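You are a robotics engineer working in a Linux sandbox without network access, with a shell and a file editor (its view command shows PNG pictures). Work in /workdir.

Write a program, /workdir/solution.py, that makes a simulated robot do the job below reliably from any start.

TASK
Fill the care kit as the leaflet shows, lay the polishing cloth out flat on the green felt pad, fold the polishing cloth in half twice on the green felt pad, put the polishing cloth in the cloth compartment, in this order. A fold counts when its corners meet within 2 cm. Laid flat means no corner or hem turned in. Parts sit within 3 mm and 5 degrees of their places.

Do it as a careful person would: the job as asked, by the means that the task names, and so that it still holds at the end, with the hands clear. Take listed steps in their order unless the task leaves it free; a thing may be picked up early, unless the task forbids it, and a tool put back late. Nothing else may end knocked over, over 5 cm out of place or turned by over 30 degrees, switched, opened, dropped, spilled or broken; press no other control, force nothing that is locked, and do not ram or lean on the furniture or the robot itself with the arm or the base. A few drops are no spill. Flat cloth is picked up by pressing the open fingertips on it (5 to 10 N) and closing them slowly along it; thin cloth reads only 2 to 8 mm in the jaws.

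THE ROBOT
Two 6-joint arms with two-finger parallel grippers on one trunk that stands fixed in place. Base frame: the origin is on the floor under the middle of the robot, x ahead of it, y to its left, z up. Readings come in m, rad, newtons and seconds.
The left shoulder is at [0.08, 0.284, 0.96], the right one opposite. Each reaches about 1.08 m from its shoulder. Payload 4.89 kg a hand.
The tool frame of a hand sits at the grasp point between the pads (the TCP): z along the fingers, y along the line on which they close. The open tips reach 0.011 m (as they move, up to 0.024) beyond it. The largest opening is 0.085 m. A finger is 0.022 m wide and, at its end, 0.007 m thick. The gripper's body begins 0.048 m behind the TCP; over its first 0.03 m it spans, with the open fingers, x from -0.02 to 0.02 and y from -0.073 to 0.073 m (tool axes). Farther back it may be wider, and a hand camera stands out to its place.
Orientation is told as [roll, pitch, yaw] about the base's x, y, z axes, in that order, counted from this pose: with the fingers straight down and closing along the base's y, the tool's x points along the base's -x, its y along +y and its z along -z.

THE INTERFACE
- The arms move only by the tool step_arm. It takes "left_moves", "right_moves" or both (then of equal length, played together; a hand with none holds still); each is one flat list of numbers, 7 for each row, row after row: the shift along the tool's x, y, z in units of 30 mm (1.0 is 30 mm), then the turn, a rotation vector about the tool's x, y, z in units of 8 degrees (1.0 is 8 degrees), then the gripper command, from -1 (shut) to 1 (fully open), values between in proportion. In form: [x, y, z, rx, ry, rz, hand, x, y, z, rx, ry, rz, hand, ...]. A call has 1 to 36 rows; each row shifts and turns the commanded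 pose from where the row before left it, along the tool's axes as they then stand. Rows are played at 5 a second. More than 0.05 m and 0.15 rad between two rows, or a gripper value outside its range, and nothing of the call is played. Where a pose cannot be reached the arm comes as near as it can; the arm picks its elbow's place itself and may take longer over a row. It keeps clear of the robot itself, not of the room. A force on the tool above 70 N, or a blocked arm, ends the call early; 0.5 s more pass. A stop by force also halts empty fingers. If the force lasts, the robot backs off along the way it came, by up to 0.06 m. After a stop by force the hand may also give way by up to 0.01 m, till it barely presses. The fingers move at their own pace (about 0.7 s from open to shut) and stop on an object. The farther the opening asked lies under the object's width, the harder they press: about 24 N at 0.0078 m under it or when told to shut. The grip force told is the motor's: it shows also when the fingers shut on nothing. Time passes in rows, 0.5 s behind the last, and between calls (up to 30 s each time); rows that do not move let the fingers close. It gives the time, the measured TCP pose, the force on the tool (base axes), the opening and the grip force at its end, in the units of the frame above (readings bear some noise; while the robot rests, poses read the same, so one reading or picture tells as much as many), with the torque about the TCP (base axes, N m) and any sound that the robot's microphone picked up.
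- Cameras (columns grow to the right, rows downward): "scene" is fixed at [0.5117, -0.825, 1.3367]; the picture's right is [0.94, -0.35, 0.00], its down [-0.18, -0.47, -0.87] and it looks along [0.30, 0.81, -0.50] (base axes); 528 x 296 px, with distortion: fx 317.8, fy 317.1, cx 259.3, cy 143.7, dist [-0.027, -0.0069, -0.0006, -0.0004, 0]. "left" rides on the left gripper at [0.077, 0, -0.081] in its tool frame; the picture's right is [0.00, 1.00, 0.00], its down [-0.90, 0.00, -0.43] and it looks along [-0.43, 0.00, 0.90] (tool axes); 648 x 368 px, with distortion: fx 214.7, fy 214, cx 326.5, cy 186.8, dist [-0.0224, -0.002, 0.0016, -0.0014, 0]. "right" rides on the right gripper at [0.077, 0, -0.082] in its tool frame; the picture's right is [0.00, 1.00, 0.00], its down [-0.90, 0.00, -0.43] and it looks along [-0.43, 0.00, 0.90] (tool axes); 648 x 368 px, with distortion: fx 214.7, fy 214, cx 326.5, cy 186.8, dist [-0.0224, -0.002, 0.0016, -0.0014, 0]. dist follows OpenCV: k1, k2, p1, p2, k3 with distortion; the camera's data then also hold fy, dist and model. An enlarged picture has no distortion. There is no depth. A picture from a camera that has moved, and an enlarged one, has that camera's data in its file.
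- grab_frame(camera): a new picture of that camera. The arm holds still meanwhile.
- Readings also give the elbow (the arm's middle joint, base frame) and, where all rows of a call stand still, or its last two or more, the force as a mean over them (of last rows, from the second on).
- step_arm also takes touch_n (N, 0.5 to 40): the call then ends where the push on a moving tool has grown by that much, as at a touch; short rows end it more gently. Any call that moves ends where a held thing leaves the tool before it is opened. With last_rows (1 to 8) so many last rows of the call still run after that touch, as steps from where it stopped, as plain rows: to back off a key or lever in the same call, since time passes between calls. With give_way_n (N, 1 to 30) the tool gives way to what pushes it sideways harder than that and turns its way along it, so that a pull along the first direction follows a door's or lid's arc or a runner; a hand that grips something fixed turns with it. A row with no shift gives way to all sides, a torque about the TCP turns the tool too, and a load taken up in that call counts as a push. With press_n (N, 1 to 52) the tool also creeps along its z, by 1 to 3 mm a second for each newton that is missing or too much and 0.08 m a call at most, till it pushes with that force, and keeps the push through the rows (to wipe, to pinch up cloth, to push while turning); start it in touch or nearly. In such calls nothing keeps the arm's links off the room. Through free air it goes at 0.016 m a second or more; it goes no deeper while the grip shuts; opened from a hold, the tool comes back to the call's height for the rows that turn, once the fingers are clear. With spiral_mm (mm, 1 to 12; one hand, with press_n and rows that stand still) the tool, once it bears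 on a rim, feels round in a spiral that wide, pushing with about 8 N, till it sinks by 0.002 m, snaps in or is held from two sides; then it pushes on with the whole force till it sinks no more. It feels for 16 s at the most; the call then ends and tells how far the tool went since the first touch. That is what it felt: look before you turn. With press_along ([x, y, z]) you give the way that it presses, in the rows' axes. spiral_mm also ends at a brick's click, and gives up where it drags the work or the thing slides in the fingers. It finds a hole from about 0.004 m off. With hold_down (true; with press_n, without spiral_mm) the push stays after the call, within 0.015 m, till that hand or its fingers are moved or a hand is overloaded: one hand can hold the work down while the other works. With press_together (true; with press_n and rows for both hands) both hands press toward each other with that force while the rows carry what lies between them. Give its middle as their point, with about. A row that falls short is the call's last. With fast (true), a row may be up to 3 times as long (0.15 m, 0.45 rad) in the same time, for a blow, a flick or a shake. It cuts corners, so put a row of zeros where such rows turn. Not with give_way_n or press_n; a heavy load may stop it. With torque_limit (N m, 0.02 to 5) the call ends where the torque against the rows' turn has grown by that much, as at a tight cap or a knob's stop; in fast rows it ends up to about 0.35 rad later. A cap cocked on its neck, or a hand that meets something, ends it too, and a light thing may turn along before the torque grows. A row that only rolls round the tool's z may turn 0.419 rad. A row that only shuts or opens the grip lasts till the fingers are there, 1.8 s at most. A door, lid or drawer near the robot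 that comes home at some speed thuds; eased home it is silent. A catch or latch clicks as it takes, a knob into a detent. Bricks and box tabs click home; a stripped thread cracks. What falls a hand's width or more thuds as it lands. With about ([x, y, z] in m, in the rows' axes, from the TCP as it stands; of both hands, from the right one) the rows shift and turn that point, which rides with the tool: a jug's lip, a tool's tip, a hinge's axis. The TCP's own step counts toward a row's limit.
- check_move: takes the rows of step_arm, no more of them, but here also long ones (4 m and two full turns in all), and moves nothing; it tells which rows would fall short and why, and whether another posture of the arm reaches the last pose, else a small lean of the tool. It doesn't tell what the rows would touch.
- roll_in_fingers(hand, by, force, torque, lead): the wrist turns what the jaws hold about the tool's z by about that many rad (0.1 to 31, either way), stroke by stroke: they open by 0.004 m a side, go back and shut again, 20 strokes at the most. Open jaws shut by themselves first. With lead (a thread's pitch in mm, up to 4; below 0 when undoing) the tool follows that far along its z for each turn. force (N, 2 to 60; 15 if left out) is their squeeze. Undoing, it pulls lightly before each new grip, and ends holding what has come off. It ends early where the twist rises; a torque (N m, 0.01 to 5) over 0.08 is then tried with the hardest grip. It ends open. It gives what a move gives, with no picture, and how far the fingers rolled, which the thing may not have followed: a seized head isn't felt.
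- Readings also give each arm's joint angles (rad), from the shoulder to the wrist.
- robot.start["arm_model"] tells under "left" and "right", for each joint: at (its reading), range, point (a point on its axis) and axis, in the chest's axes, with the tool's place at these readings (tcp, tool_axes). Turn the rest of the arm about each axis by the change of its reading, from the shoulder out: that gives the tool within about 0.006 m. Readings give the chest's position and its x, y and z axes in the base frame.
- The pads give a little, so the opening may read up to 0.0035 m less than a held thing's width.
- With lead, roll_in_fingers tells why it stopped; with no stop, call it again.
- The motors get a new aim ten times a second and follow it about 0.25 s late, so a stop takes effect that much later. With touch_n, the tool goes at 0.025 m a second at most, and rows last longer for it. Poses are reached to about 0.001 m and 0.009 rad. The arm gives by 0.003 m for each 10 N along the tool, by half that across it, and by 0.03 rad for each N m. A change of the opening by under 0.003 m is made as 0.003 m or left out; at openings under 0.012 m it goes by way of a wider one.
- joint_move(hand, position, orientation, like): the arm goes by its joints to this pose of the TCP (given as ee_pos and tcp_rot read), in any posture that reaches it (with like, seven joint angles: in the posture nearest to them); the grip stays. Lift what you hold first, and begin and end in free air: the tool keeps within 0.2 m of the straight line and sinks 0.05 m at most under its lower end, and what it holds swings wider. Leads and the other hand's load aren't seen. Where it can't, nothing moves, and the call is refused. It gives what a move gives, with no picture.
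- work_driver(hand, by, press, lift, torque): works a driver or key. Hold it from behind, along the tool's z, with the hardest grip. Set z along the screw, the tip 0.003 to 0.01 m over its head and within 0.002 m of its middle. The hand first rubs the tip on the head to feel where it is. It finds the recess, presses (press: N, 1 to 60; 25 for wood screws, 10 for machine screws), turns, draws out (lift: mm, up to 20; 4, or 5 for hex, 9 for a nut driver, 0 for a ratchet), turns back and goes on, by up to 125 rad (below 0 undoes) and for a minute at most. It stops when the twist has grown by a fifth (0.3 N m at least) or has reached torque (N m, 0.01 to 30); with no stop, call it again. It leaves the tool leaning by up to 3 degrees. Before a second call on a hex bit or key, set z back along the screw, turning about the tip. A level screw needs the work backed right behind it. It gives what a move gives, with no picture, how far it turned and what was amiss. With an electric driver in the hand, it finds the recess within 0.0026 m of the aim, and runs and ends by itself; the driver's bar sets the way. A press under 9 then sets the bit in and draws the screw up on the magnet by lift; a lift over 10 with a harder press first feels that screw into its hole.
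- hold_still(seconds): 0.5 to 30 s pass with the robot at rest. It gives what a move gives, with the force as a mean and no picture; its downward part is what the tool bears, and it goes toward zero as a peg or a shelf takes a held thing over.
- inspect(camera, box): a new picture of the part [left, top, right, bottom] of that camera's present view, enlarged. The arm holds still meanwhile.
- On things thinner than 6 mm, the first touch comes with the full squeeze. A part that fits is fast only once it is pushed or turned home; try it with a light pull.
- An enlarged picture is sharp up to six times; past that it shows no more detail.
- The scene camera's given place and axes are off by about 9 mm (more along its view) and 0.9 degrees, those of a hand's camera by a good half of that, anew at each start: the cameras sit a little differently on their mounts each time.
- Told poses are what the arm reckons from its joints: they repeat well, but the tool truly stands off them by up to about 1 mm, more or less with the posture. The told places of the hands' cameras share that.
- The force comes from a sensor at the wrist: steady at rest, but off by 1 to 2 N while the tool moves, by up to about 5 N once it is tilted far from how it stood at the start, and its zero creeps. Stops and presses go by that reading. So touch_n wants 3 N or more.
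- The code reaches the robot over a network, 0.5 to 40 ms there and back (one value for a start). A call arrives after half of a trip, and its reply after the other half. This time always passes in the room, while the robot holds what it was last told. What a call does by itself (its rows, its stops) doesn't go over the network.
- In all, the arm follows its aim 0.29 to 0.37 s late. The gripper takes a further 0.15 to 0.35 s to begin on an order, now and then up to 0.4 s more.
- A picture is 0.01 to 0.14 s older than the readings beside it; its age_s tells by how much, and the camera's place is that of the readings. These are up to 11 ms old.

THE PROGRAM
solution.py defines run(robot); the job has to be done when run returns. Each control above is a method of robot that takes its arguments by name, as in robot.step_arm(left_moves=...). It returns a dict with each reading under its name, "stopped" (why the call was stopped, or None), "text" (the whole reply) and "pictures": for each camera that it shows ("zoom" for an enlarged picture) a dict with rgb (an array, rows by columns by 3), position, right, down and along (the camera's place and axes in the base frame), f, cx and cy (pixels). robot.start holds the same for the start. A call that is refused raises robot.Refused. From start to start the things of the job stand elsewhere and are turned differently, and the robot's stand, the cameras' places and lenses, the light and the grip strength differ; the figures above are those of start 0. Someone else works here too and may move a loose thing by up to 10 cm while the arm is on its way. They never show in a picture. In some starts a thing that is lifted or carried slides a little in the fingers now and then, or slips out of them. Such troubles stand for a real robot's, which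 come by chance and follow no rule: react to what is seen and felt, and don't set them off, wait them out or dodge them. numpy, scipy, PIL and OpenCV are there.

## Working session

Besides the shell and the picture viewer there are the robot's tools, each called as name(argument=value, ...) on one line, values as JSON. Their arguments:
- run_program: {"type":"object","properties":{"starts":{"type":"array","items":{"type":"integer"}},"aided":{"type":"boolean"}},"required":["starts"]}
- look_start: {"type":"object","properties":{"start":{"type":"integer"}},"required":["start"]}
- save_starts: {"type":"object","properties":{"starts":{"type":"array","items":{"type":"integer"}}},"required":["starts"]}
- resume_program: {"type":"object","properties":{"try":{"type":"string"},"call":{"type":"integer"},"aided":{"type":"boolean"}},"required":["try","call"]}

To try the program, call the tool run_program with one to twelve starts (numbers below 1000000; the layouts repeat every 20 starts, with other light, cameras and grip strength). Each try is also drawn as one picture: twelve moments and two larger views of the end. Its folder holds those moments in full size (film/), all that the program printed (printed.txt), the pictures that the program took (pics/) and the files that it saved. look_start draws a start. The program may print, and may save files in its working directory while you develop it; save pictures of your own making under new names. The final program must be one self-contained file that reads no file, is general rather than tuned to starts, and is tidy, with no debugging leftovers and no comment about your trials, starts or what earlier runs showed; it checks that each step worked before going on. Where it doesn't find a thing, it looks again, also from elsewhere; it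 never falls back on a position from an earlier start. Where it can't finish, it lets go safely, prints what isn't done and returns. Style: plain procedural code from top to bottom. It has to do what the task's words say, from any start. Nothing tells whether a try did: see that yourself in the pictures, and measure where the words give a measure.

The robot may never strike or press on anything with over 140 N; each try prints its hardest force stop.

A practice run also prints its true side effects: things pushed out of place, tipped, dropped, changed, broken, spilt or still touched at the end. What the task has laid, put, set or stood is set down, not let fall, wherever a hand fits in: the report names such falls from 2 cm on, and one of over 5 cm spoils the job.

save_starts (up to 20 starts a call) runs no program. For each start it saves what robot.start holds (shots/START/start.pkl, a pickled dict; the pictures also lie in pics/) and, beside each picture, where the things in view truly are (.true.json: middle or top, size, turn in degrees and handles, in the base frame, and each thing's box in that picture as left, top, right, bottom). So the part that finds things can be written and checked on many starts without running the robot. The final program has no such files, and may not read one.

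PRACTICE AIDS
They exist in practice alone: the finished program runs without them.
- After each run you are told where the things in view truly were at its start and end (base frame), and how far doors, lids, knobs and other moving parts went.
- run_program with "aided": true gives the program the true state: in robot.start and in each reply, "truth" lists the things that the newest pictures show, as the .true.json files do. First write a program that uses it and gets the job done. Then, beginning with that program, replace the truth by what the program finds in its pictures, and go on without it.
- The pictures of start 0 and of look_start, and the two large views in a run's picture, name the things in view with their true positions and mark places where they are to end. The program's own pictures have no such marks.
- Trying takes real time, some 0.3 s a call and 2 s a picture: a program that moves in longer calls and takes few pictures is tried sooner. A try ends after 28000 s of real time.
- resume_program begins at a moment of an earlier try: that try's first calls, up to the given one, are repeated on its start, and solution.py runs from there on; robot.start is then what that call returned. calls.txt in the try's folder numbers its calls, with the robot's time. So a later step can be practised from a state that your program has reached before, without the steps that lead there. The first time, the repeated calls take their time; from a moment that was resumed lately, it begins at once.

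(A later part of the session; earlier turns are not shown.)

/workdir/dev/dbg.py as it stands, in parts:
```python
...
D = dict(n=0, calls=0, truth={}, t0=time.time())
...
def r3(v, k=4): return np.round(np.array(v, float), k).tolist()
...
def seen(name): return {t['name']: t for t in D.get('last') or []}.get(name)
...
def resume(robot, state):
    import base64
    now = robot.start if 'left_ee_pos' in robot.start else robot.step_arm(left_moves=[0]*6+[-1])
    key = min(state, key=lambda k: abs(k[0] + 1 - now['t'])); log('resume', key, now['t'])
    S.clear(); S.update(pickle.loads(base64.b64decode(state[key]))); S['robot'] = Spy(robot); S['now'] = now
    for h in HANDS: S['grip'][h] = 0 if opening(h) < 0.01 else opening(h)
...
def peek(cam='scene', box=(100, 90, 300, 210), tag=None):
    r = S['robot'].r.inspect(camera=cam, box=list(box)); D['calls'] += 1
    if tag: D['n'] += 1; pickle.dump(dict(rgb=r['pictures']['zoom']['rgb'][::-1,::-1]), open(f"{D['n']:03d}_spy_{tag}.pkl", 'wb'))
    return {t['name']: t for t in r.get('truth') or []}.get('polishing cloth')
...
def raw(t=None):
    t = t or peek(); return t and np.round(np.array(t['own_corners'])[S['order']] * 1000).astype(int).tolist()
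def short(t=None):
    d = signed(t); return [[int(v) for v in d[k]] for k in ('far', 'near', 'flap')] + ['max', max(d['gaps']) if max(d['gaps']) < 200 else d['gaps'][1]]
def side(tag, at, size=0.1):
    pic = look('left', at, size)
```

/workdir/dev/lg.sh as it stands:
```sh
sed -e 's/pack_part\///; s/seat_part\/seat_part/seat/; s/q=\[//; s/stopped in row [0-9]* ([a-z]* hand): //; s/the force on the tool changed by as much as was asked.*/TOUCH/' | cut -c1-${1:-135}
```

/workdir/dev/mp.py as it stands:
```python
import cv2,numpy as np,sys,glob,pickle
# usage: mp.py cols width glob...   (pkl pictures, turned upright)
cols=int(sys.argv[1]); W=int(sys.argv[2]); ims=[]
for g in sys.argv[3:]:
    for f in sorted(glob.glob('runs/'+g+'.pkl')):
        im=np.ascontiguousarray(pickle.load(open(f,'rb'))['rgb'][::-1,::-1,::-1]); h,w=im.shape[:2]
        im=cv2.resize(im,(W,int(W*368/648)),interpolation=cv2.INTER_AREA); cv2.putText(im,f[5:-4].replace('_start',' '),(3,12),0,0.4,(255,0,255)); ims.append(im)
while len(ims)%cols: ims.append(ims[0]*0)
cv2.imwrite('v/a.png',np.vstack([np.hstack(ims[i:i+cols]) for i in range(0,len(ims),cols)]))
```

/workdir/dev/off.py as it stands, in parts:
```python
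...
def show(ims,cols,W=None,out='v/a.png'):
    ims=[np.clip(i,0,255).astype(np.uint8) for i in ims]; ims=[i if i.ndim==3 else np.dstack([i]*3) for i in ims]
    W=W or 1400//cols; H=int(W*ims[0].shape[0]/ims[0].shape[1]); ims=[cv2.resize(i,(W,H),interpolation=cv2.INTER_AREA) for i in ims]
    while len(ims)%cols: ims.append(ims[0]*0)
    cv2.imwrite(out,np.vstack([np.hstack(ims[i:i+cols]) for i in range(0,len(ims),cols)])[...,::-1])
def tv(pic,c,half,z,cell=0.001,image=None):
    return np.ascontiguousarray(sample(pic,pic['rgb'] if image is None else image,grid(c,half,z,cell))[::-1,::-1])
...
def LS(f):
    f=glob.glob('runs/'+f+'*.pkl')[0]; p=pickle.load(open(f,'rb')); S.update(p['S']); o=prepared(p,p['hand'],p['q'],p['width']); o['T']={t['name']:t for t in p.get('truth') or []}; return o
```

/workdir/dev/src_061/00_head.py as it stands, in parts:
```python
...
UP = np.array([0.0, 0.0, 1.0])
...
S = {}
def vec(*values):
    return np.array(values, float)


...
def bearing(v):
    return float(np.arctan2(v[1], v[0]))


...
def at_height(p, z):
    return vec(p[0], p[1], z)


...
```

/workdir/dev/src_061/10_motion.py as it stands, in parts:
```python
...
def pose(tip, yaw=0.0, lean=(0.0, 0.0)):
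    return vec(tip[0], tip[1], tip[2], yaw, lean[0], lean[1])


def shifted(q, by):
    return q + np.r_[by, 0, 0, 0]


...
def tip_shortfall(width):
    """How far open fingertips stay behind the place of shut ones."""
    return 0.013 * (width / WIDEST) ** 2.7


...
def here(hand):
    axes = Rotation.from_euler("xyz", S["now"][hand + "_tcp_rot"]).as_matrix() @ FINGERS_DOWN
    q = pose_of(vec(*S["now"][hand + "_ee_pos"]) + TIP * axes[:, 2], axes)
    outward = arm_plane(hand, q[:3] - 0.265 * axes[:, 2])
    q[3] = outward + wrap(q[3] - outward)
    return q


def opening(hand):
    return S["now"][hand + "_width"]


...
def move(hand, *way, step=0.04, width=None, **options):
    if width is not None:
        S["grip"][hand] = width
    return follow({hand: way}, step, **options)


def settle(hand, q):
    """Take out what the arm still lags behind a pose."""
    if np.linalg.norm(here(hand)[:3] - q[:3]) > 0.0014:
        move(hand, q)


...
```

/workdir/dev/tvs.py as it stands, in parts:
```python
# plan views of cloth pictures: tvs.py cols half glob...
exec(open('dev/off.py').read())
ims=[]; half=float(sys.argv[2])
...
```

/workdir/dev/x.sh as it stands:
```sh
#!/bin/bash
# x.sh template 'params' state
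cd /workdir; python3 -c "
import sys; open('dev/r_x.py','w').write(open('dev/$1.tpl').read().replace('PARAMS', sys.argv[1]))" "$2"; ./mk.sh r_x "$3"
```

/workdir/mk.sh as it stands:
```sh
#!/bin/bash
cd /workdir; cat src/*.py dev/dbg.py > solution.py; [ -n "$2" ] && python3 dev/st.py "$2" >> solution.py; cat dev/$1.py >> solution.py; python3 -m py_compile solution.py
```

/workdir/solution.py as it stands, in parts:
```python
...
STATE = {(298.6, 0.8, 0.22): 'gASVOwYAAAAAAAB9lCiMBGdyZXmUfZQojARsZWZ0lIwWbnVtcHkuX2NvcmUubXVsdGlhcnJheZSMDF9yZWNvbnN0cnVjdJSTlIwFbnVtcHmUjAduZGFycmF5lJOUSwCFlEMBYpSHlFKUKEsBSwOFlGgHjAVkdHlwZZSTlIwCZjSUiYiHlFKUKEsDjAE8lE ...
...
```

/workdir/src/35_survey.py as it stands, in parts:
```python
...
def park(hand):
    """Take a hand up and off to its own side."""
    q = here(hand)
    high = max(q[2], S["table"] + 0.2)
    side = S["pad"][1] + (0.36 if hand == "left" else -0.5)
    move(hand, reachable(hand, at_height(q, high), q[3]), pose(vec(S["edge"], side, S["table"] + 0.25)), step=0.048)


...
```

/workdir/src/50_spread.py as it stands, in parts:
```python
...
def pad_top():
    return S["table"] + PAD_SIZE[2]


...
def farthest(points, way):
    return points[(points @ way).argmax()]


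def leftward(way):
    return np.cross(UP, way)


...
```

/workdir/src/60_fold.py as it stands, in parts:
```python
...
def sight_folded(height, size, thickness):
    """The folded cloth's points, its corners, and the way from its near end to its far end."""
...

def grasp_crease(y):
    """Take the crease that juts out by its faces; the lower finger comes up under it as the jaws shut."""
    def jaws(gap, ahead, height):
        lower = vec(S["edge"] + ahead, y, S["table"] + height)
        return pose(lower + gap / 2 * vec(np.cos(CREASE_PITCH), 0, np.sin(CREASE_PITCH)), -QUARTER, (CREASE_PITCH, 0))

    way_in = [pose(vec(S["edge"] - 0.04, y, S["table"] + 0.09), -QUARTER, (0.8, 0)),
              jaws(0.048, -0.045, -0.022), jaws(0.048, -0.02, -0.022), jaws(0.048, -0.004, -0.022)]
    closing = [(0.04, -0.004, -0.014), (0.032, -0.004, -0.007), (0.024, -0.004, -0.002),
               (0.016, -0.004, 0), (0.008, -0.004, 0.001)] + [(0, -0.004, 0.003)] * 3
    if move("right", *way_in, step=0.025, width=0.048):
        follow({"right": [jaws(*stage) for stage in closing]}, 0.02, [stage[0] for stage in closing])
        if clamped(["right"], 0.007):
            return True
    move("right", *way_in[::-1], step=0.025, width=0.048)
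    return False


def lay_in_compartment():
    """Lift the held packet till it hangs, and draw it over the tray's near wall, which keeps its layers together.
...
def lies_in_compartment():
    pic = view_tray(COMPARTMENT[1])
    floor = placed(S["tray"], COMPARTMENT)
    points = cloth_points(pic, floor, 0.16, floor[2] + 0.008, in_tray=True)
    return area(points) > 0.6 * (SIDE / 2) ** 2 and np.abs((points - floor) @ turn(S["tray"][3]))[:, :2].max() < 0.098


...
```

resume_program(try="078_start111", call=168, aided=true)

```text
start 111: the program ran to its end; ended at 317 s after 15 calls; force stops 0; side effects: none; picture: runs/079_start111/film.png
truly, at the start (base frame, m): cork block middle [0.687, -0.068, 0.755], turned -80.0 degrees; wax tin middle [0.674, -0.245, 0.756], turned -44.0 degrees; wax brush middle [0.73, -0.421, 0.77], turned -133.0 degrees; oil bottle middle [0.691, -0.147, 0.786], turned -55.0 degrees; yellow wax stick middle [0.627, -0.153, 0.771], turned -46.0 degrees; red wax stick middle [0.636, -0.349, 0.771], turned -123.0 degrees; black wax stick middle [0.728, -0.326, 0.771], turned -25.0 degrees; polishing cloth middle [0.772, 0.597, 0.755], its own corners [[0.661, 0.58, 0.741], [0.707, 0.512, 0.748], [0.853, 0.634, 0.741], [0.731, 0.681, 0.741]], 33% lying open; green felt pad top [0.795, 0.215, 0.743], turned -90.0 degrees; cloth compartment top [0.862, -0.1, 0.746], turned -90.0 degrees; care kit tray middle [0.862, -0.17, 0.757], turned -90.0 degrees
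truly, at the end (base frame, m): cork block middle [0.833, -0.239, 0.761], turned -90.0 degrees; wax tin middle [0.92, -0.241, 0.762], turned -44.0 degrees; wax brush middle [0.922, -0.306, 0.776], turned -134.0 degrees; oil bottle middle [0.866, -0.305, 0.792], turned -56.0 degrees; yellow wax stick middle [0.785, -0.284, 0.777], turned -46.0 degrees; red wax stick middle [0.787, -0.321, 0.777], turned -123.0 degrees; black wax stick middle [0.818, -0.303, 0.777], turned -25.0 degrees; polishing cloth middle [0.789, 0.123, 0.746], its own corners [[0.86, 0.193, 0.744], [0.862, 0.192, 0.744], [0.857, 0.191, 0.747], [0.859, 0.189, 0.746]], 26% lying open; green felt pad top [0.795, 0.215, 0.743], turned -90.0 degrees; cloth compartment top [0.862, -0.1, 0.746], turned -90.0 degrees; care kit tray middle [0.862, -0.17, 0.757], turned -90.0 degrees
[[-2, 1, 0], [2, -2, -1], [-3, -2, 2], 'max', 6]
pressed [0.7282, 0.1205, 0.7509] [-2.2, 0.7, 3.1] 0.0 [[-2, 1, 0], [1, -2, -1], [-2, -2, 2], 'max', 5]
30 [0.7055, 0.1199, 0.7476] [6.3, 1.6, 11.7] 0.0 [[-2, 1, 0], [2, -2, -1], [-3, -2, 2], 'max', 6]
80 [0.6601, 0.1211, 0.7477] [10.4, 1.7, 17.7] 0.0 [[-2, 1, 0], [2, -2, -1], [-3, -2, 2], 'max', 6]
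```

```bash
cd /workdir; python3 dev/mp.py 2 600 '079_start111/00[23]*'
```

```text
(no output)
```

View /workdir/v/a.png

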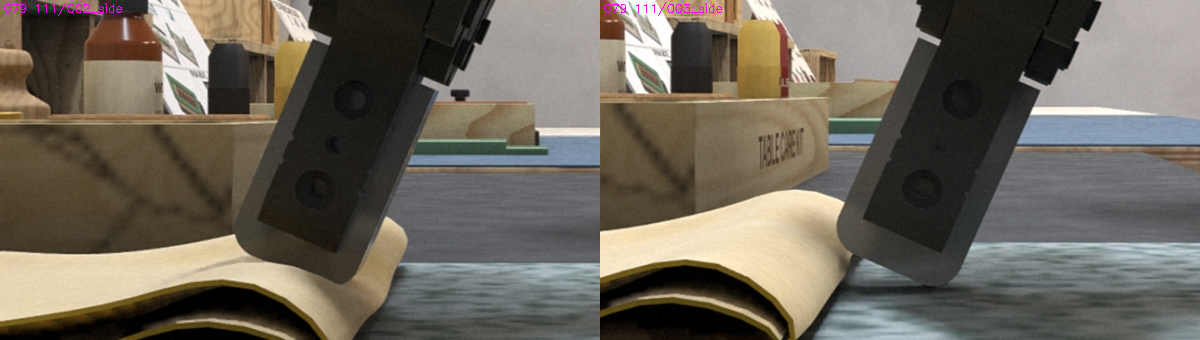

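```bash
cd /workdir; ls runs | tail -3; cat runs/079_start111/log.txt | dev/lg.sh 150 | tail -12
```

```text
078_start111
078_start112
079_start111
#3 PIC 001_look_down left
   cloth ([[0.86, 0.193, 0.744], [0.862, 0.192, 0.744], [0.857, 0.191, 0.747], [0.859, 0.189, 0.746]], 0.756, 0.26) [2, 3, 5, 5, 5, 6]
   corners [[0.859, 0.191], [0.715, 0.192], [0.717, 0.047], [0.86, 0.044]] blunt 0.016 area 0.25
#4 t=304.1 slide_to_edge r 0.7272, 0.1192, 0.7719, -0.0194, 0.3909, -0.0095] F=[-1.7, 0.9, 0.8] w=0.0  
#5 t=308.9 slide_to_edge l 0.6943, 0.2547, 0.8007, -1.5618, 0.0082, -1.099] F=[0.4, 1.8, -0.3] w=0.0  
#6 t=310.8 slide_to_edge r 0.7279, 0.1196, 0.7524, -0.0136, 0.401, -0.0036] F=[-1.7, 1.2, 1.2] w=0.0  
#7 t=311.8 slide_to_edge r 0.7282, 0.1205, 0.7509, -0.0136, 0.401, -0.0036] F=[-2.2, 0.7, 3.1] w=0.0  
#9 PIC 002_side left
#10 t=313.5 slide_to_edge r 0.7055, 0.1199, 0.7476, -0.0149, 0.414, -0.0015] F=[6.3, 1.6, 11.7] w=0.0  
#12 PIC 003_side left
#13 t=316.0 slide_to_edge r 0.6601, 0.1211, 0.7477, -0.0155, 0.4241, 0.0] F=[10.4, 1.7, 17.7] w=0.0  
#15 t=317.3 slide_to_edge r 0.6546, 0.1213, 0.7678, -0.0158, 0.4, -0.0054] F=[-2.0, 1.6, 0.5] w=0.0  
```

```bash
cd /workdir; cat > dev/x5.tpl <<'E'

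P = dict(first=0.003, back=0.012, force=6, width=0.04); P.update(PARAMS)
def tr(tag): print(tag, r3(here('right')[:3]), S['now']['right_wrist_force'], opening('right'), short(peek(box=(60, 70, 400, 250))))
def slide_to_edge(points, along):
    across = leftward(along)
    middle = ((points @ across).max() + (points @ across).min()) / 2
    nose = farthest(points[np.abs(points @ across - middle) < 0.001], -along)
    def at(back, height):
        return pose(at_height(nose + back * along, pad_top() + height - tip_shortfall(P['width'])), bearing(along))
    move("right", at(P['first'], 0.1), at(P['first'], 0.03), width=P['width'])
    move('left', pose(vec(nose[0] - 0.02, nose[1] + 0.135, 0.80), -1.57, (0, -1.1)))
    settle('right', at(P['first'], 0.03))
    move("right", at(P['first'], 0.014), step=0.004); side('a', here('right')[:3], 0.1)
    move("right", at(P['back'], 0.008), at(P['back'], 0.005), step=0.003); tr('ironed'); side('a', here('right')[:3], 0.1)
    move("right", here("right"), here("right"), press_n=P['force']); tr('pressed')
    move("right", shifted(here("right"), -0.03 * along), step=0.006, press_n=P['force']); tr('30'); side('a', here('right')[:3], 0.1)
    move("right", shifted(here("right"), -0.05 * along), step=0.006, press_n=P['force']); tr('80'); print(raw())
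    move("right", shifted(here("right"), 0.03 * UP), step=0.015)
    return nose[1]
def run(robot):
    resume(robot, STATE)
    p, c, along = sight_folded(0.22, 0.36, 0.005); print(short(), raw(seen('polishing cloth')))
    slide_to_edge(p, along)
E
dev/x.sh x5 '' 078_start111/packet.state
```

```text
(no output)
```

resume_program(try="078_start111", call=168, aided=true)

```text
start 111: the program ran to its end; ended at 320 s after 20 calls; force stops 0; side effects: none; picture: runs/080_start111/film.png
truly, at the start (base frame, m): cork block middle [0.687, -0.068, 0.755], turned -80.0 degrees; wax tin middle [0.674, -0.245, 0.756], turned -44.0 degrees; wax brush middle [0.73, -0.421, 0.77], turned -133.0 degrees; oil bottle middle [0.691, -0.147, 0.786], turned -55.0 degrees; yellow wax stick middle [0.627, -0.153, 0.771], turned -46.0 degrees; red wax stick middle [0.636, -0.349, 0.771], turned -123.0 degrees; black wax stick middle [0.728, -0.326, 0.771], turned -25.0 degrees; polishing cloth middle [0.772, 0.597, 0.755], its own corners [[0.661, 0.58, 0.741], [0.707, 0.512, 0.748], [0.853, 0.634, 0.741], [0.731, 0.681, 0.741]], 33% lying open; green felt pad top [0.795, 0.215, 0.743], turned -90.0 degrees; cloth compartment top [0.862, -0.1, 0.746], turned -90.0 degrees; care kit tray middle [0.862, -0.17, 0.757], turned -90.0 degrees
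truly, at the end (base frame, m): cork block middle [0.833, -0.239, 0.761], turned -90.0 degrees; wax tin middle [0.92, -0.241, 0.762], turned -44.0 degrees; wax brush middle [0.922, -0.306, 0.776], turned -134.0 degrees; oil bottle middle [0.866, -0.305, 0.792], turned -56.0 degrees; yellow wax stick middle [0.785, -0.284, 0.777], turned -46.0 degrees; red wax stick middle [0.787, -0.321, 0.777], turned -123.0 degrees; black wax stick middle [0.818, -0.303, 0.777], turned -25.0 degrees; polishing cloth middle [0.721, 0.125, 0.745], its own corners [[0.79, 0.196, 0.744], [0.791, 0.195, 0.744], [0.787, 0.195, 0.747], [0.789, 0.192, 0.746]], 26% lying open; green felt pad top [0.795, 0.215, 0.743], turned -90.0 degrees; cloth compartment top [0.862, -0.1, 0.746], turned -90.0 degrees; care kit tray middle [0.862, -0.17, 0.757], turned -90.0 degrees
[[-2, 1, 0], [2, -2, -1], [-3, -2, 2], 'max', 6] [[860, 193, 744], [859, 189, 746], [857, 191, 747], [862, 192, 744]]
ironed [0.7268, 0.1212, 0.7472] [-1.1, 0.7, 2.9] 0.0404 [[-2, 1, 0], [0, -2, -1], [-2, -2, 2], 'max', 5]
pressed [0.7267, 0.1214, 0.7468] [-1.5, 0.7, 5.3] 0.0404 [[-2, 1, 0], [0, -2, -1], [-2, -2, 2], 'max', 5]
30 [0.6992, 0.1217, 0.7464] [2.9, 0.6, 4.9] 0.0404 [[-2, 1, 0], [2, -2, -1], [-3, -2, 2], 'max', 6]
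80 [0.6485, 0.1223, 0.7462] [3.0, 0.1, 5.4] 0.0404 [[-1, 1, 0], [2, -3, -1], [-2, -2, 2], 'max', 5]
[[790, 196, 744], [789, 192, 746], [787, 195, 747], [791, 195, 744]]
```

```bash
cd /workdir; python3 dev/mp.py 3 500 '080_start111/00[234]*'
```

```text
(no output)
```

View /workdir/v/a.png

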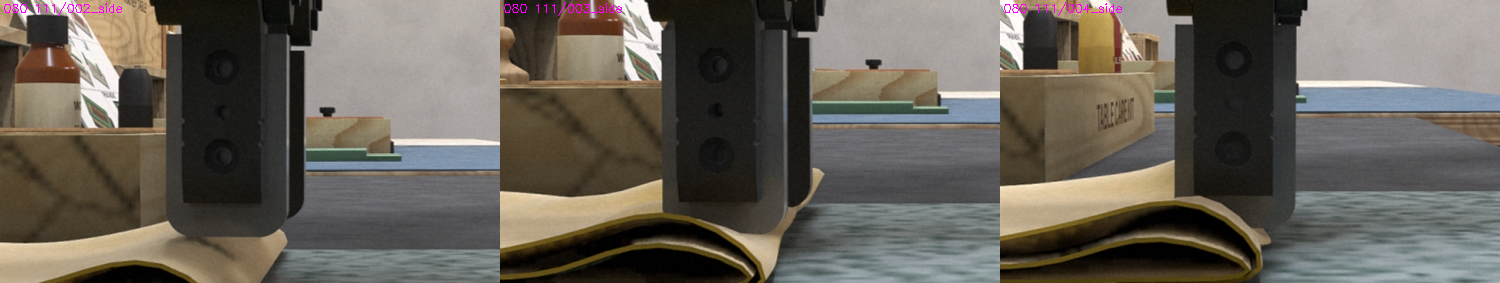

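```bash
cd /workdir
python3 - <<'E'
s=open('src/60_fold.py').read()
a=s.index('def slide_to_edge'); b=s.index('def grasp_crease')
s=s[:a]+'''def slide_to_edge(points, along):
    """Iron the packet's last fold into a flat crease and draw it by that till it juts out over the table's edge.

    The flat crease ties the top layer to the bottom one, so that the layers do not slide on each other.
    Returns the y at which it juts out.
    """
    across = leftward(along)
    middle = ((points @ across).max() + (points @ across).min()) / 2
    crease = farthest(points[np.abs(points @ across - middle) < 0.001], -along)

    def at(behind, height):
        return pose(at_height(crease + behind * along, pad_top() + height - tip_shortfall(0.04)), bearing(along))

    move("right", at(0.003, 0.1), at(0.003, 0.03), width=0.04)
    move("right", at(0.003, 0.014), at(0.013, 0.008), at(0.015, 0.005), step=0.003)
    move("right", here("right"), here("right"), press_n=6)
    move("right", pose(vec(S["edge"] + 0.006, crease[1], here("right")[2])), step=0.006, press_n=6)
    last = pose(vec(S["edge"] - 0.007, crease[1], here("right")[2] - 0.002))
    move("right", shifted(here("right"), -0.002 * UP), last, step=0.006)
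    move("right", shifted(last, 0.06 * UP), step=0.015)
    return crease[1]


'''+s[b:]
open('src/60_fold.py','w').write(s)
E
cat > dev/x6.tpl <<'E'

P = dict(more=0, left=0); P.update(PARAMS)
_follow = follow
def follow(ways, *a, **k):
    out = _follow(ways, *a, **k); w = [f.name for f in traceback.extract_stack()]
    if 'right' in ways and D.get('on'):
        if 'grasp_crease' in w: side('a', vec(S['edge'] + 0.01, here('right')[1], 0.745), 0.12); print('grasp', opening('right'), short())
        if 'lay_in_compartment' in w: print('lay', opening('right'), r3(here('right')[:3], 3), raw(peek(box=(60, 70, 400, 250))))
    return out
def run(robot):
    resume(robot, STATE)
    p, c, along = sight_folded(0.22, 0.36, 0.005); print(short())
    move('left', pose(vec(S['edge'] + 0.02, c[1][1] + 0.09, 0.81), -1.57, (0, -1.1))); D['on'] = 1
    y = slide_to_edge(p, along)
    if P['more']:
        q = pose(vec(S['edge'] + 0.012, y, S['table'] + 0.004))
        move('right', shifted(q, 0.02 * UP)); move('right', q, step=0.004); move("right", here("right"), here("right"), press_n=6)
        move('right', shifted(here('right'), vec(-P['more'], 0, 0)), step=0.004, press_n=6); move('right', shifted(here('right'), 0.06 * UP), step=0.015)
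    print('slid', S['edge'], raw(peek(box=(60, 70, 400, 250))))
    if grasp_crease(y + P['left']):
        park('left'); lay_in_compartment(); print(lies_in_compartment(), short())
E
dev/x.sh x6 '' 078_start111/packet.state
```

```text
(no output)
```

resume_program(try="078_start111", call=168, aided=true)

```text
start 111: the program ran to its end; ended at 351 s after 26 calls; force stops 0; side effects: none; picture: runs/081_start111/film.png
truly, at the start (base frame, m): cork block middle [0.687, -0.068, 0.755], turned -80.0 degrees; wax tin middle [0.674, -0.245, 0.756], turned -44.0 degrees; wax brush middle [0.73, -0.421, 0.77], turned -133.0 degrees; oil bottle middle [0.691, -0.147, 0.786], turned -55.0 degrees; yellow wax stick middle [0.627, -0.153, 0.771], turned -46.0 degrees; red wax stick middle [0.636, -0.349, 0.771], turned -123.0 degrees; black wax stick middle [0.728, -0.326, 0.771], turned -25.0 degrees; polishing cloth middle [0.772, 0.597, 0.755], its own corners [[0.661, 0.58, 0.741], [0.707, 0.512, 0.748], [0.853, 0.634, 0.741], [0.731, 0.681, 0.741]], 33% lying open; green felt pad top [0.795, 0.215, 0.743], turned -90.0 degrees; cloth compartment top [0.862, -0.1, 0.746], turned -90.0 degrees; care kit tray middle [0.862, -0.17, 0.757], turned -90.0 degrees
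truly, at the end (base frame, m): cork block middle [0.833, -0.239, 0.761], turned -90.0 degrees; wax tin middle [0.92, -0.241, 0.762], turned -44.0 degrees; wax brush middle [0.922, -0.306, 0.776], turned -134.0 degrees; oil bottle middle [0.866, -0.305, 0.792], turned -56.0 degrees; yellow wax stick middle [0.785, -0.284, 0.777], turned -46.0 degrees; red wax stick middle [0.787, -0.321, 0.777], turned -123.0 degrees; black wax stick middle [0.818, -0.303, 0.777], turned -25.0 degrees; polishing cloth middle [0.862, -0.099, 0.749], its own corners [[0.787, -0.03, 0.748], [0.79, -0.032, 0.751], [0.798, -0.028, 0.747], [0.79, -0.033, 0.747]], 25% lying open; green felt pad top [0.795, 0.215, 0.743], turned -90.0 degrees; cloth compartment top [0.862, -0.1, 0.746], turned -90.0 degrees; care kit tray middle [0.862, -0.17, 0.757], turned -90.0 degrees; leaflet middle [1.125, -0.057, 0.873], turned -104.0 degrees
[[-2, 1, 0], [2, -2, -1], [-3, -2, 2], 'max', 6]
slid 0.5940843957622404 [[731, 193, 744], [732, 189, 746], [727, 193, 746], [733, 192, 744]]
grasp 0.048 [[-2, 1, 0], [5, -4, 0], [-2, -2, 2], 'max', 6]
grasp 0.0036 [[-1, 1, 0], [5, -4, 0], [-2, -2, 2], 'max', 6]
lay 0.0032 [0.728, -0.099, 0.924] [[714, -50, 774], [725, -46, 777], [735, -33, 786], [709, -54, 777]]
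lay 0.0032 [0.782, -0.1, 0.885] [[747, -34, 743], [750, -36, 746], [760, -33, 750], [744, -34, 749]]
lay 0.0032 [0.921, -0.1, 0.763] [[788, -31, 748], [791, -33, 747], [798, -28, 747], [790, -32, 751]]
lay 0.0221 [0.929, -0.1, 0.863] [[787, -30, 748], [790, -33, 747], [798, -28, 747], [790, -32, 751]]
True [[-3, 2, -3], [-8, -5, 0], [6, 0, -2], 'max', 11]
```

```bash
cd /workdir; dev/x.sh x6 'more=0.012' 078_start111/packet.state
```

```text
(no output)
```

resume_program(try="078_start111", call=168, aided=true)

```text
start 111: the program ran to its end; ended at 358 s after 31 calls; force stops 0; side effects: none; picture: runs/082_start111/film.png
truly, at the start (base frame, m): cork block middle [0.687, -0.068, 0.755], turned -80.0 degrees; wax tin middle [0.674, -0.245, 0.756], turned -44.0 degrees; wax brush middle [0.73, -0.421, 0.77], turned -133.0 degrees; oil bottle middle [0.691, -0.147, 0.786], turned -55.0 degrees; yellow wax stick middle [0.627, -0.153, 0.771], turned -46.0 degrees; red wax stick middle [0.636, -0.349, 0.771], turned -123.0 degrees; black wax stick middle [0.728, -0.326, 0.771], turned -25.0 degrees; polishing cloth middle [0.772, 0.597, 0.755], its own corners [[0.661, 0.58, 0.741], [0.707, 0.512, 0.748], [0.853, 0.634, 0.741], [0.731, 0.681, 0.741]], 33% lying open; green felt pad top [0.795, 0.215, 0.743], turned -90.0 degrees; cloth compartment top [0.862, -0.1, 0.746], turned -90.0 degrees; care kit tray middle [0.862, -0.17, 0.757], turned -90.0 degrees
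truly, at the end (base frame, m): cork block middle [0.833, -0.239, 0.761], turned -90.0 degrees; wax tin middle [0.92, -0.241, 0.762], turned -44.0 degrees; wax brush middle [0.922, -0.306, 0.776], turned -134.0 degrees; oil bottle middle [0.866, -0.305, 0.792], turned -56.0 degrees; yellow wax stick middle [0.785, -0.284, 0.777], turned -46.0 degrees; red wax stick middle [0.787, -0.321, 0.777], turned -123.0 degrees; black wax stick middle [0.818, -0.303, 0.777], turned -25.0 degrees; polishing cloth middle [0.879, -0.099, 0.749], its own corners [[0.802, -0.03, 0.748], [0.801, -0.035, 0.749], [0.821, -0.027, 0.747], [0.805, -0.039, 0.747]], 26% lying open; green felt pad top [0.795, 0.215, 0.743], turned -90.0 degrees; cloth compartment top [0.862, -0.1, 0.746], turned -90.0 degrees; care kit tray middle [0.862, -0.17, 0.757], turned -90.0 degrees; leaflet middle [1.125, -0.057, 0.873], turned -104.0 degrees
[[-2, 1, 0], [2, -2, -1], [-3, -2, 2], 'max', 6]
slid 0.5940843957622404 [[723, 192, 744], [723, 187, 746], [718, 190, 747], [724, 191, 744]]
grasp 0.048 [[-1, 1, 0], [5, -3, -1], [-3, -3, 2], 'max', 7]
grasp 0.0048 [[-2, 1, 0], [6, -4, -1], [-4, -2, 2], 'max', 9]
lay 0.0043 [0.727, -0.1, 0.925] [[719, -60, 782], [729, -55, 787], [725, -50, 795], [712, -64, 783]]
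lay 0.0043 [0.783, -0.1, 0.884] [[722, -84, 760], [737, -66, 768], [737, -62, 765], [710, -96, 765]]
lay 0.0043 [0.922, -0.1, 0.764] [[803, -30, 748], [805, -39, 747], [821, -27, 747], [800, -35, 749]]
lay 0.0223 [0.93, -0.1, 0.864] [[802, -30, 748], [805, -39, 747], [821, -27, 747], [801, -35, 749]]
True [[1, 5, -1], [-16, -12, 0], [12, 0, -2], 'max', 22]
```

```bash
cd /workdir; python3 dev/mp.py 3 500 '08[12]_start111/00[234]*'
```

```text
(no output)
```

View /workdir/v/a.png

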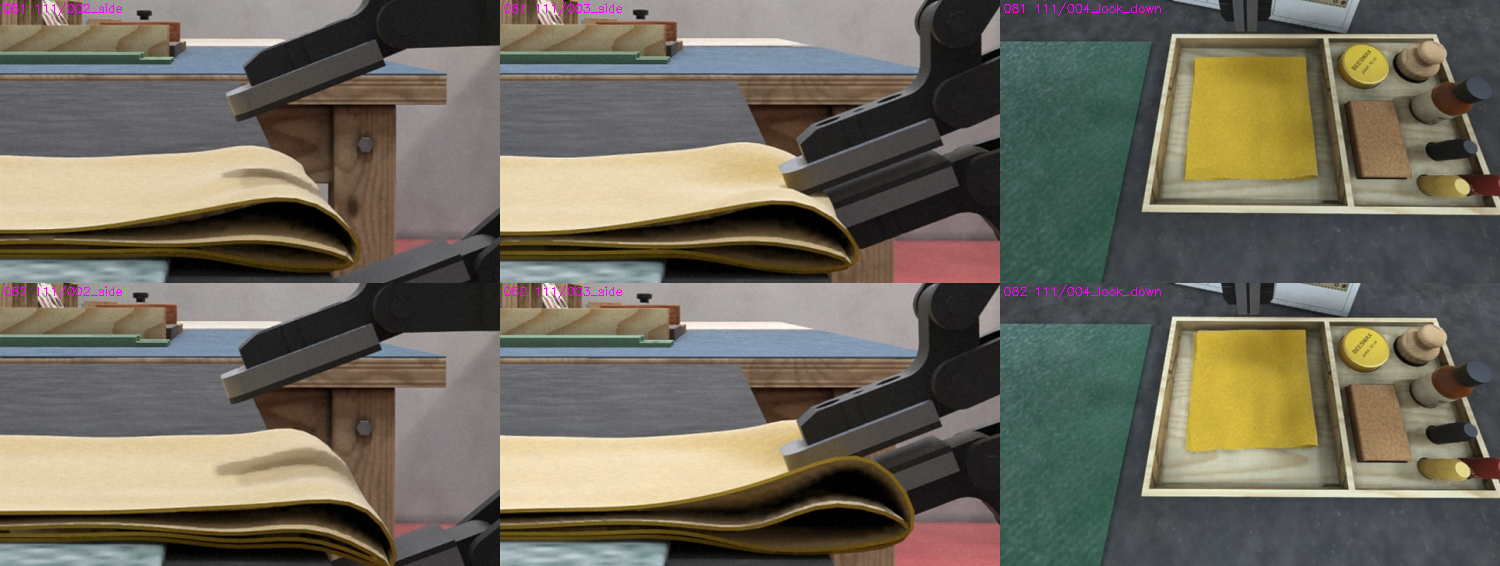

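```bash
cd /workdir
cat > dev/pk.py <<'E'
# pk.py RUN tag : crops of the picture before each 'STATE tag' in the run's starts
exec(open('dev/off.py').read()); import re
ims=[]
for d in sorted(glob.glob(f'runs/{sys.argv[1]}_start*')):
    log=open(d+'/log.txt').read(); key=sys.argv[2]
    if key not in log: continue
    tag=re.findall(r'PIC (\S+)', log[:log.index(key)])[-1]; p=LS(d[5:]+'/'+tag)
    t=p['T'].get('polishing cloth'); c=vec(*(t['centre'] if t else S['pad'][:3])); half=float(sys.argv[3])
    im=np.clip(tv(p,c,half,c[2]+0.002,half/190),0,255).astype(np.uint8).copy()
    cv2.putText(im,d[5:]+' '+tag[:3],(4,14),0,0.5,(255,0,255),1); ims.append(im)
show(ims,4,375)
E
python3 dev/pk.py 078 'STATE packet' 0.095; sed -n 1,266p src/20_vision.py
```

```text
# ---------------------------------------------------------------- pictures and geometry

# How far a hand camera may sit off its told place (m) and axes (rad).
MOUNT_SPREAD = vec(0.003, 0.003, 0.008, 0.006, 0.006, 0.006)

# Colours as ranges of log(red / green), log(green / blue) and log(brightness), against the table's grey.
TONES = {
    "felt": ((-2.0, -0.13), (-0.1, 0.6), (-1.0, 2.0)),
    "pine": ((-0.04, 0.22), (0.10, 0.50), (0.45, 3.0)),
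    "beech": ((0.06, 0.32), (0.17, 0.48), (0.55, 3.0)),
    "cork": ((0.17, 0.42), (0.27, 0.60), (0.45, 3.0)),
    "yellow": ((-0.10, 0.30), (0.33, 3.0), (0.15, 3.0)),
    "brown": ((0.28, 1.00), (0.33, 2.0), (-0.3, 0.80)),
    "red": ((0.50, 2.00), (-0.02, 0.40), (-0.2, 2.0)),
    "black": ((-0.20, 0.25), (-0.20, 0.28), (-4.0, -0.55)),
    "cloth": ((0.02, 0.45), (0.28, 3.0), (-0.9, 3.0)),
    "cloth on pine": ((-0.05, 0.45), (0.48, 3.0), (-0.9, 3.0)),
    "table": ((-0.10, 0.12), (-0.10, 0.12), (-0.9, 0.45)),
}


def aimed(pic, mount):
    """The picture with its camera's place and axes corrected by a mount error."""
    axes = np.column_stack([pic["right"], pic["down"], pic["along"]])
    focal = vec(pic["f"], pic.get("fy", pic["f"]))
    return dict(pic, eye=pic["position"] + axes @ mount[:3], focal=focal,
                axes=axes @ Rotation.from_rotvec(mount[3:]).as_matrix())


def distorted(pic, xy):
    k1, k2, p1, p2, k3 = pic.get("dist", (0, 0, 0, 0, 0))
    x, y = xy[..., 0], xy[..., 1]
    r2 = np.minimum(x * x + y * y, 4.0)
    k = 1 + r2 * (k1 + r2 * (k2 + r2 * k3))
    return np.stack([x * k + 2 * p1 * x * y + p2 * (r2 + 2 * x * x),
                     y * k + 2 * p2 * x * y + p1 * (r2 + 2 * y * y)], -1)


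def project(pic, points):
    local = (points - pic["eye"]) @ pic["axes"]
    xy = local[..., :2] / np.maximum(local[..., 2:], 1e-3)
    return distorted(pic, xy) * pic["focal"] + (pic["cx"], pic["cy"])


def rays(pic, pixels):
    seen = (np.asarray(pixels, float) - (pic["cx"], pic["cy"])) / pic["focal"]
    xy = seen
    for _ in range(6):
        xy = xy + seen - distorted(pic, xy)
    return np.concatenate([xy, np.ones_like(xy[..., :1])], -1) @ pic["axes"].T


def on_level(pic, pixels, z):
    """Where the lines of sight through these pixels meet the height z."""
    ray = rays(pic, pixels)
    return pic["eye"] + ray * ((z - pic["eye"][2]) / np.minimum(ray[..., 2], -1e-3))[..., None]


def sample(pic, image, points):
    pixels = project(pic, points).astype(np.float32)
    flat = pixels.reshape(-1, pixels.shape[-2], 2)
    values = cv2.remap(image, flat[..., 0], flat[..., 1], cv2.INTER_LINEAR)
    return values.reshape(pixels.shape[:-1] + image.shape[2:])


def grid(centre, half, z, cell):
    """Points of a level square; rows run along x and columns along y."""
    steps = np.arange(-round(half / cell), round(half / cell) + 1) * cell
    x, y = np.meshgrid(centre[0] + steps, centre[1] + steps, indexing="ij")
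    return np.stack([x, y, np.full_like(x, z)], -1)


def box_corners(low, high):
    return np.array([(x, y, z) for x in (low[0], high[0]) for y in (low[1], high[1]) for z in (low[2], high[2])])


def blot(pic, mask, points):
    pixels = np.clip(project(pic, points), -5000, 5000)
    cv2.fillConvexPoly(mask, cv2.convexHull(np.round(pixels).astype(np.int32)), 0)


def prepared(pic, hand, q, width):
    """A hand camera's picture, with its colours balanced and a mask of what the fingers leave free."""
    pic = aimed(pic, S["mount"][hand])
    free = np.ones(pic["rgb"].shape[:2], np.float32)
    for low, high in finger_boxes(width):
        for side in (1, -1):
            corners = box_corners(np.subtract(low, 0.003), np.add(high, 0.003)) * (1, side, 1)
            blot(pic, free, q[:3] + corners @ tool_axes(q).T)
    colour = cv2.GaussianBlur(pic["rgb"].astype(np.float32), (0, 0), 0.7) + 4
    light = colour.mean(-1)
    dim = (free > 0) & (light > 30) & (light < 140)
    if hand not in S["grey"]:
        plain = dim & (np.ptp(colour, axis=-1) < 0.3 * light) & (colour[..., 1] < 1.12 * colour[..., 0])
        S["grey"][hand] = np.median(colour[plain], 0)
    relative = np.log(colour / S["grey"][hand])
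    tones = np.dstack([relative[..., 0] - relative[..., 1], relative[..., 1] - relative[..., 2], relative.max(-1)])
    plain = dim & (np.abs(tones[..., :2]).max(-1) < 0.08)
    level = np.median(tones[..., 2][plain]) if plain.mean() > 0.03 else 0.0
    tones[..., 2] -= level
    burnt_out = colour[..., :2] > 250
    tones[..., :2] = np.where(burnt_out, np.maximum(tones[..., :2], (0.08, 0.14)), tones[..., :2])
    balanced = np.exp(relative - level).astype(np.float32)
    return dict(pic, free=free, tones=tones.astype(np.float32), balanced=balanced, hand=hand)


def likeness(pic, tone):
    """For each pixel, from 0 to 1, how well it has this colour."""
    low, high = np.transpose(TONES[tone])
    inside = np.minimum(pic["tones"] - low, high - pic["tones"]) / (0.06, 0.08, 0.2)
    return np.clip(inside.min(-1) + 0.5, 0, 1).astype(np.float32)


def mix(pic, red, green, blue):
    return pic["balanced"] @ np.float32((red, green, blue))


def look(hand, at=None, size=None):
    """A picture from a hand; with a point and a size (m), an enlarged one of that place."""
    if at is None:
        pic = S["robot"].grab_frame(camera=hand)["pictures"][hand]
    else:
        q = here(hand)
        axes = tool_axes(q)
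        eye, view, lens, (rows, columns, _) = S["camera"][hand]
        camera = dict(lens, position=q[:3] + axes @ eye)
        camera.update(zip(("right", "down", "along"), (axes @ view).T))
        camera = aimed(camera, S["mount"][hand])
        rim = project(camera, at + size / 2 * np.array([heading(a) for a in np.arange(8) * np.pi / 4]))
        low = np.clip(rim.min(0), 0, (columns - 60, rows - 40))
        high = np.clip(rim.max(0), low + (60, 40), (columns, rows))
        pic = S["robot"].inspect(camera=hand, box=[int(v) for v in (*low, *high)])["pictures"]["zoom"]
    return prepared(pic, hand, here(hand), opening(hand))


def plan_view(pics, tone, centre, half, heights, cell, unseen=0.0, strict=False):
    """Map of where a colour stands at these heights; if strict, in every picture that sees the place."""
    least, total, count = 1.0, 0.0, 0
    for pic in pics:
        image = np.dstack([likeness(pic, tone) * pic["free"], pic["free"]])
        layer = np.mean([sample(pic, image, grid(centre, half, z, cell)) for z in heights], 0)
        seen = layer[..., 1] > 0.45
        share = layer[..., 0] / np.maximum(layer[..., 1], 0.85)
        least, total, count = np.minimum(least, np.where(seen, share, 1)), total + seen * share, count + seen
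    mean = total / np.maximum(count, 1)
    return np.where(count > 0, (least + mean) / 2 if strict else mean, unseen)


def best_match(plan, centre, cell, size, yaws, border, allowed=None):
    """Where a disc (size: diameter) or rectangle (size: two sides) stands out best on a map."""
    reach = int((np.linalg.norm(size) / 2 + border) / cell) + 2
    local = grid((0, 0), reach * cell, 0, cell)
    best = (-1.0, None, 0.0)
    for yaw in yaws:
        if np.size(size) == 1:
            beyond = np.linalg.norm(local, axis=-1) - size / 2
        else:
            beyond = (np.abs(local @ turn(yaw))[..., :2] - np.divide(size, 2)).max(-1)
        inside, ring = beyond < 0, (beyond > 0) & (beyond < border)
        kernel = (inside / inside.sum() - ring / ring.sum()).astype(np.float32)
        score = cv2.filter2D(plan.astype(np.float32), -1, kernel, borderType=cv2.BORDER_CONSTANT)
        if allowed is not None:
            score[~allowed] = -1
        index = np.unravel_index(score.argmax(), score.shape)
        if score[index] > best[0]:
            best = (float(score[index]), centre[:2] + (vec(*index) - plan.shape[0] // 2) * cell, yaw)
    return best


def snap(pic, image, points, normals, reach):
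    """Along each normal, the offset at which the image falls most steeply, and by how much."""
    offsets = np.linspace(-reach, reach, 41)
    lines = points[:, None] + offsets[None, :, None] * normals[:, None]
    profile = sample(pic, image, lines)
    pixel = np.linalg.norm(points - pic["eye"], axis=1).mean() / pic["focal"][0]
    slope = -ndimage.gaussian_filter1d(profile, max(1.0, 0.7 * pixel / (reach / 20)), order=1, mode="nearest")
    best = np.clip(slope.argmax(1), 1, 39)
    index = np.arange(len(points))
    before, peak, after = slope[index, best - 1], slope[index, best], slope[index, best + 1]
    fine = np.clip(0.5 * (before - after) / np.minimum(before - 2 * peak + after, -1e-9), -1, 1)
    span = int(np.clip(2.5 * pixel / (reach / 20), 4, 15))
    fall = profile[index, np.maximum(best - span, 0)] - profile[index, np.minimum(best + span, 40)]
    usable = (sample(pic, pic["free"], lines).min(1) > 0.99) & (best > 1) & (best < 39)
    return offsets[best] + fine * reach / 20, np.where(usable, fall, 0.0)


def rectangle_edges(centre, size, z, spacing=0.008, margin=0.004):
    """Points along a level rectangle, with their outward normals."""
    points, normals = [], []
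    for k in range(4):
        out, along = heading(k * QUARTER), heading((k + 1) * QUARTER)
        half = size[(k + 1) % 2] / 2 - margin
        for t in np.linspace(-half, half, int(2 * half / spacing) + 2):
            points.append(at_height(centre, z) + out * size[k % 2] / 2 + along * t)
            normals.append(out)
    return np.array(points), np.array(normals)


def circle_edges(centre, diameter, z, count=24):
    normals = np.array([heading(a) for a in np.arange(count) * 2 * np.pi / count])
    return at_height(centre, z) + normals * diameter / 2, normals


def placed(place, points):
    """Points of a thing that stands at place = [x, y, z, yaw], in the base frame."""
    return place[:3] + points @ turn(place[3]).T


def block_outline(pic, place, size, spacing=0.008):
    """The edges of a block that stand out against the table: its top's far ones and its foot's near ones."""
    points, normals = rectangle_edges((0, 0), size, size[2], spacing)
    facing = ((pic["eye"] - placed(place, points)) * (normals @ turn(place[3]).T)).sum(1) > 0
    points[facing, 2] = 0
    return points, normals


def fit_edges(pics, place, model, reaches, free=(0, 1, 3), calibrate=False):
    """Move a thing's model till its edges lie on those in the pictures.

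    model(pic, place) lists (image, points, normals, least fall) in the thing's own frame. With
    calibrate, the camera's mount error is fitted as well. Returns the place and the share of
    the edge points that were met.
    """
    place, free, hand = np.array(place, float), list(free), pics[0]["hand"]
    mount, met = S["mount"][hand], 0.0
    for reach in reaches:
        found, asked = [], 0
        for pic in pics:
            pic = aimed(pic, mount)
            for image, points, normals, least in model(pic, place):
                world, outward = placed(place, points), normals @ turn(place[3]).T
                offset, fall = snap(pic, image, world, outward, reach)
                good = fall > least
                asked += (sample(pic, pic["free"], world[None])[0] > 0.99).sum()
                pixels = project(pic, world + offset[:, None] * outward)
                found.append((pic, points[good], normals[good], pixels[good]))
        if sum(len(f[1]) for f in found) < 8:
            return place, 0.0

        def misfit(x):
            trial = place.copy()
            trial[free] = x[:len(free)]
            out = []
            for pic, points, normals, pixels in found:
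                world = placed(trial, points)
                seen = on_level(aimed(pic, x[len(free):] if calibrate else mount), pixels, world[:, 2])
                out.append(((seen - world) * (normals @ turn(trial[3]).T)).sum(1))
            return np.concatenate(out)

        x = np.r_[place[free], mount] if calibrate else place[free]
        prior = np.r_[np.zeros(len(free)), 0.0015 / MOUNT_SPREAD][:len(x)]
        error = misfit(x)
        slopes = np.column_stack([(misfit(x + 1e-4 * e) - error) / 1e-4 for e in np.eye(len(x))])
        change = np.zeros(len(x))
        for scale in np.geomspace(reach, max(reach / 8, 0.0005), 8):
            weight = 1 / (1 + ((error + slopes @ change) / scale) ** 2) ** 2
            normal = slopes.T @ (slopes * weight[:, None]) + np.diag(prior ** 2 + 1e-6)
            change = -np.linalg.solve(normal, slopes.T @ (weight * error) + prior ** 2 * x)
        x = x + change
        place[free] = x[:len(free)]
        mount = x[len(free):] if calibrate else mount
        met = (np.abs(misfit(x)) < 0.0012).sum() / max(asked, 1)
    S["mount"][hand] = mount
    return place, met
```

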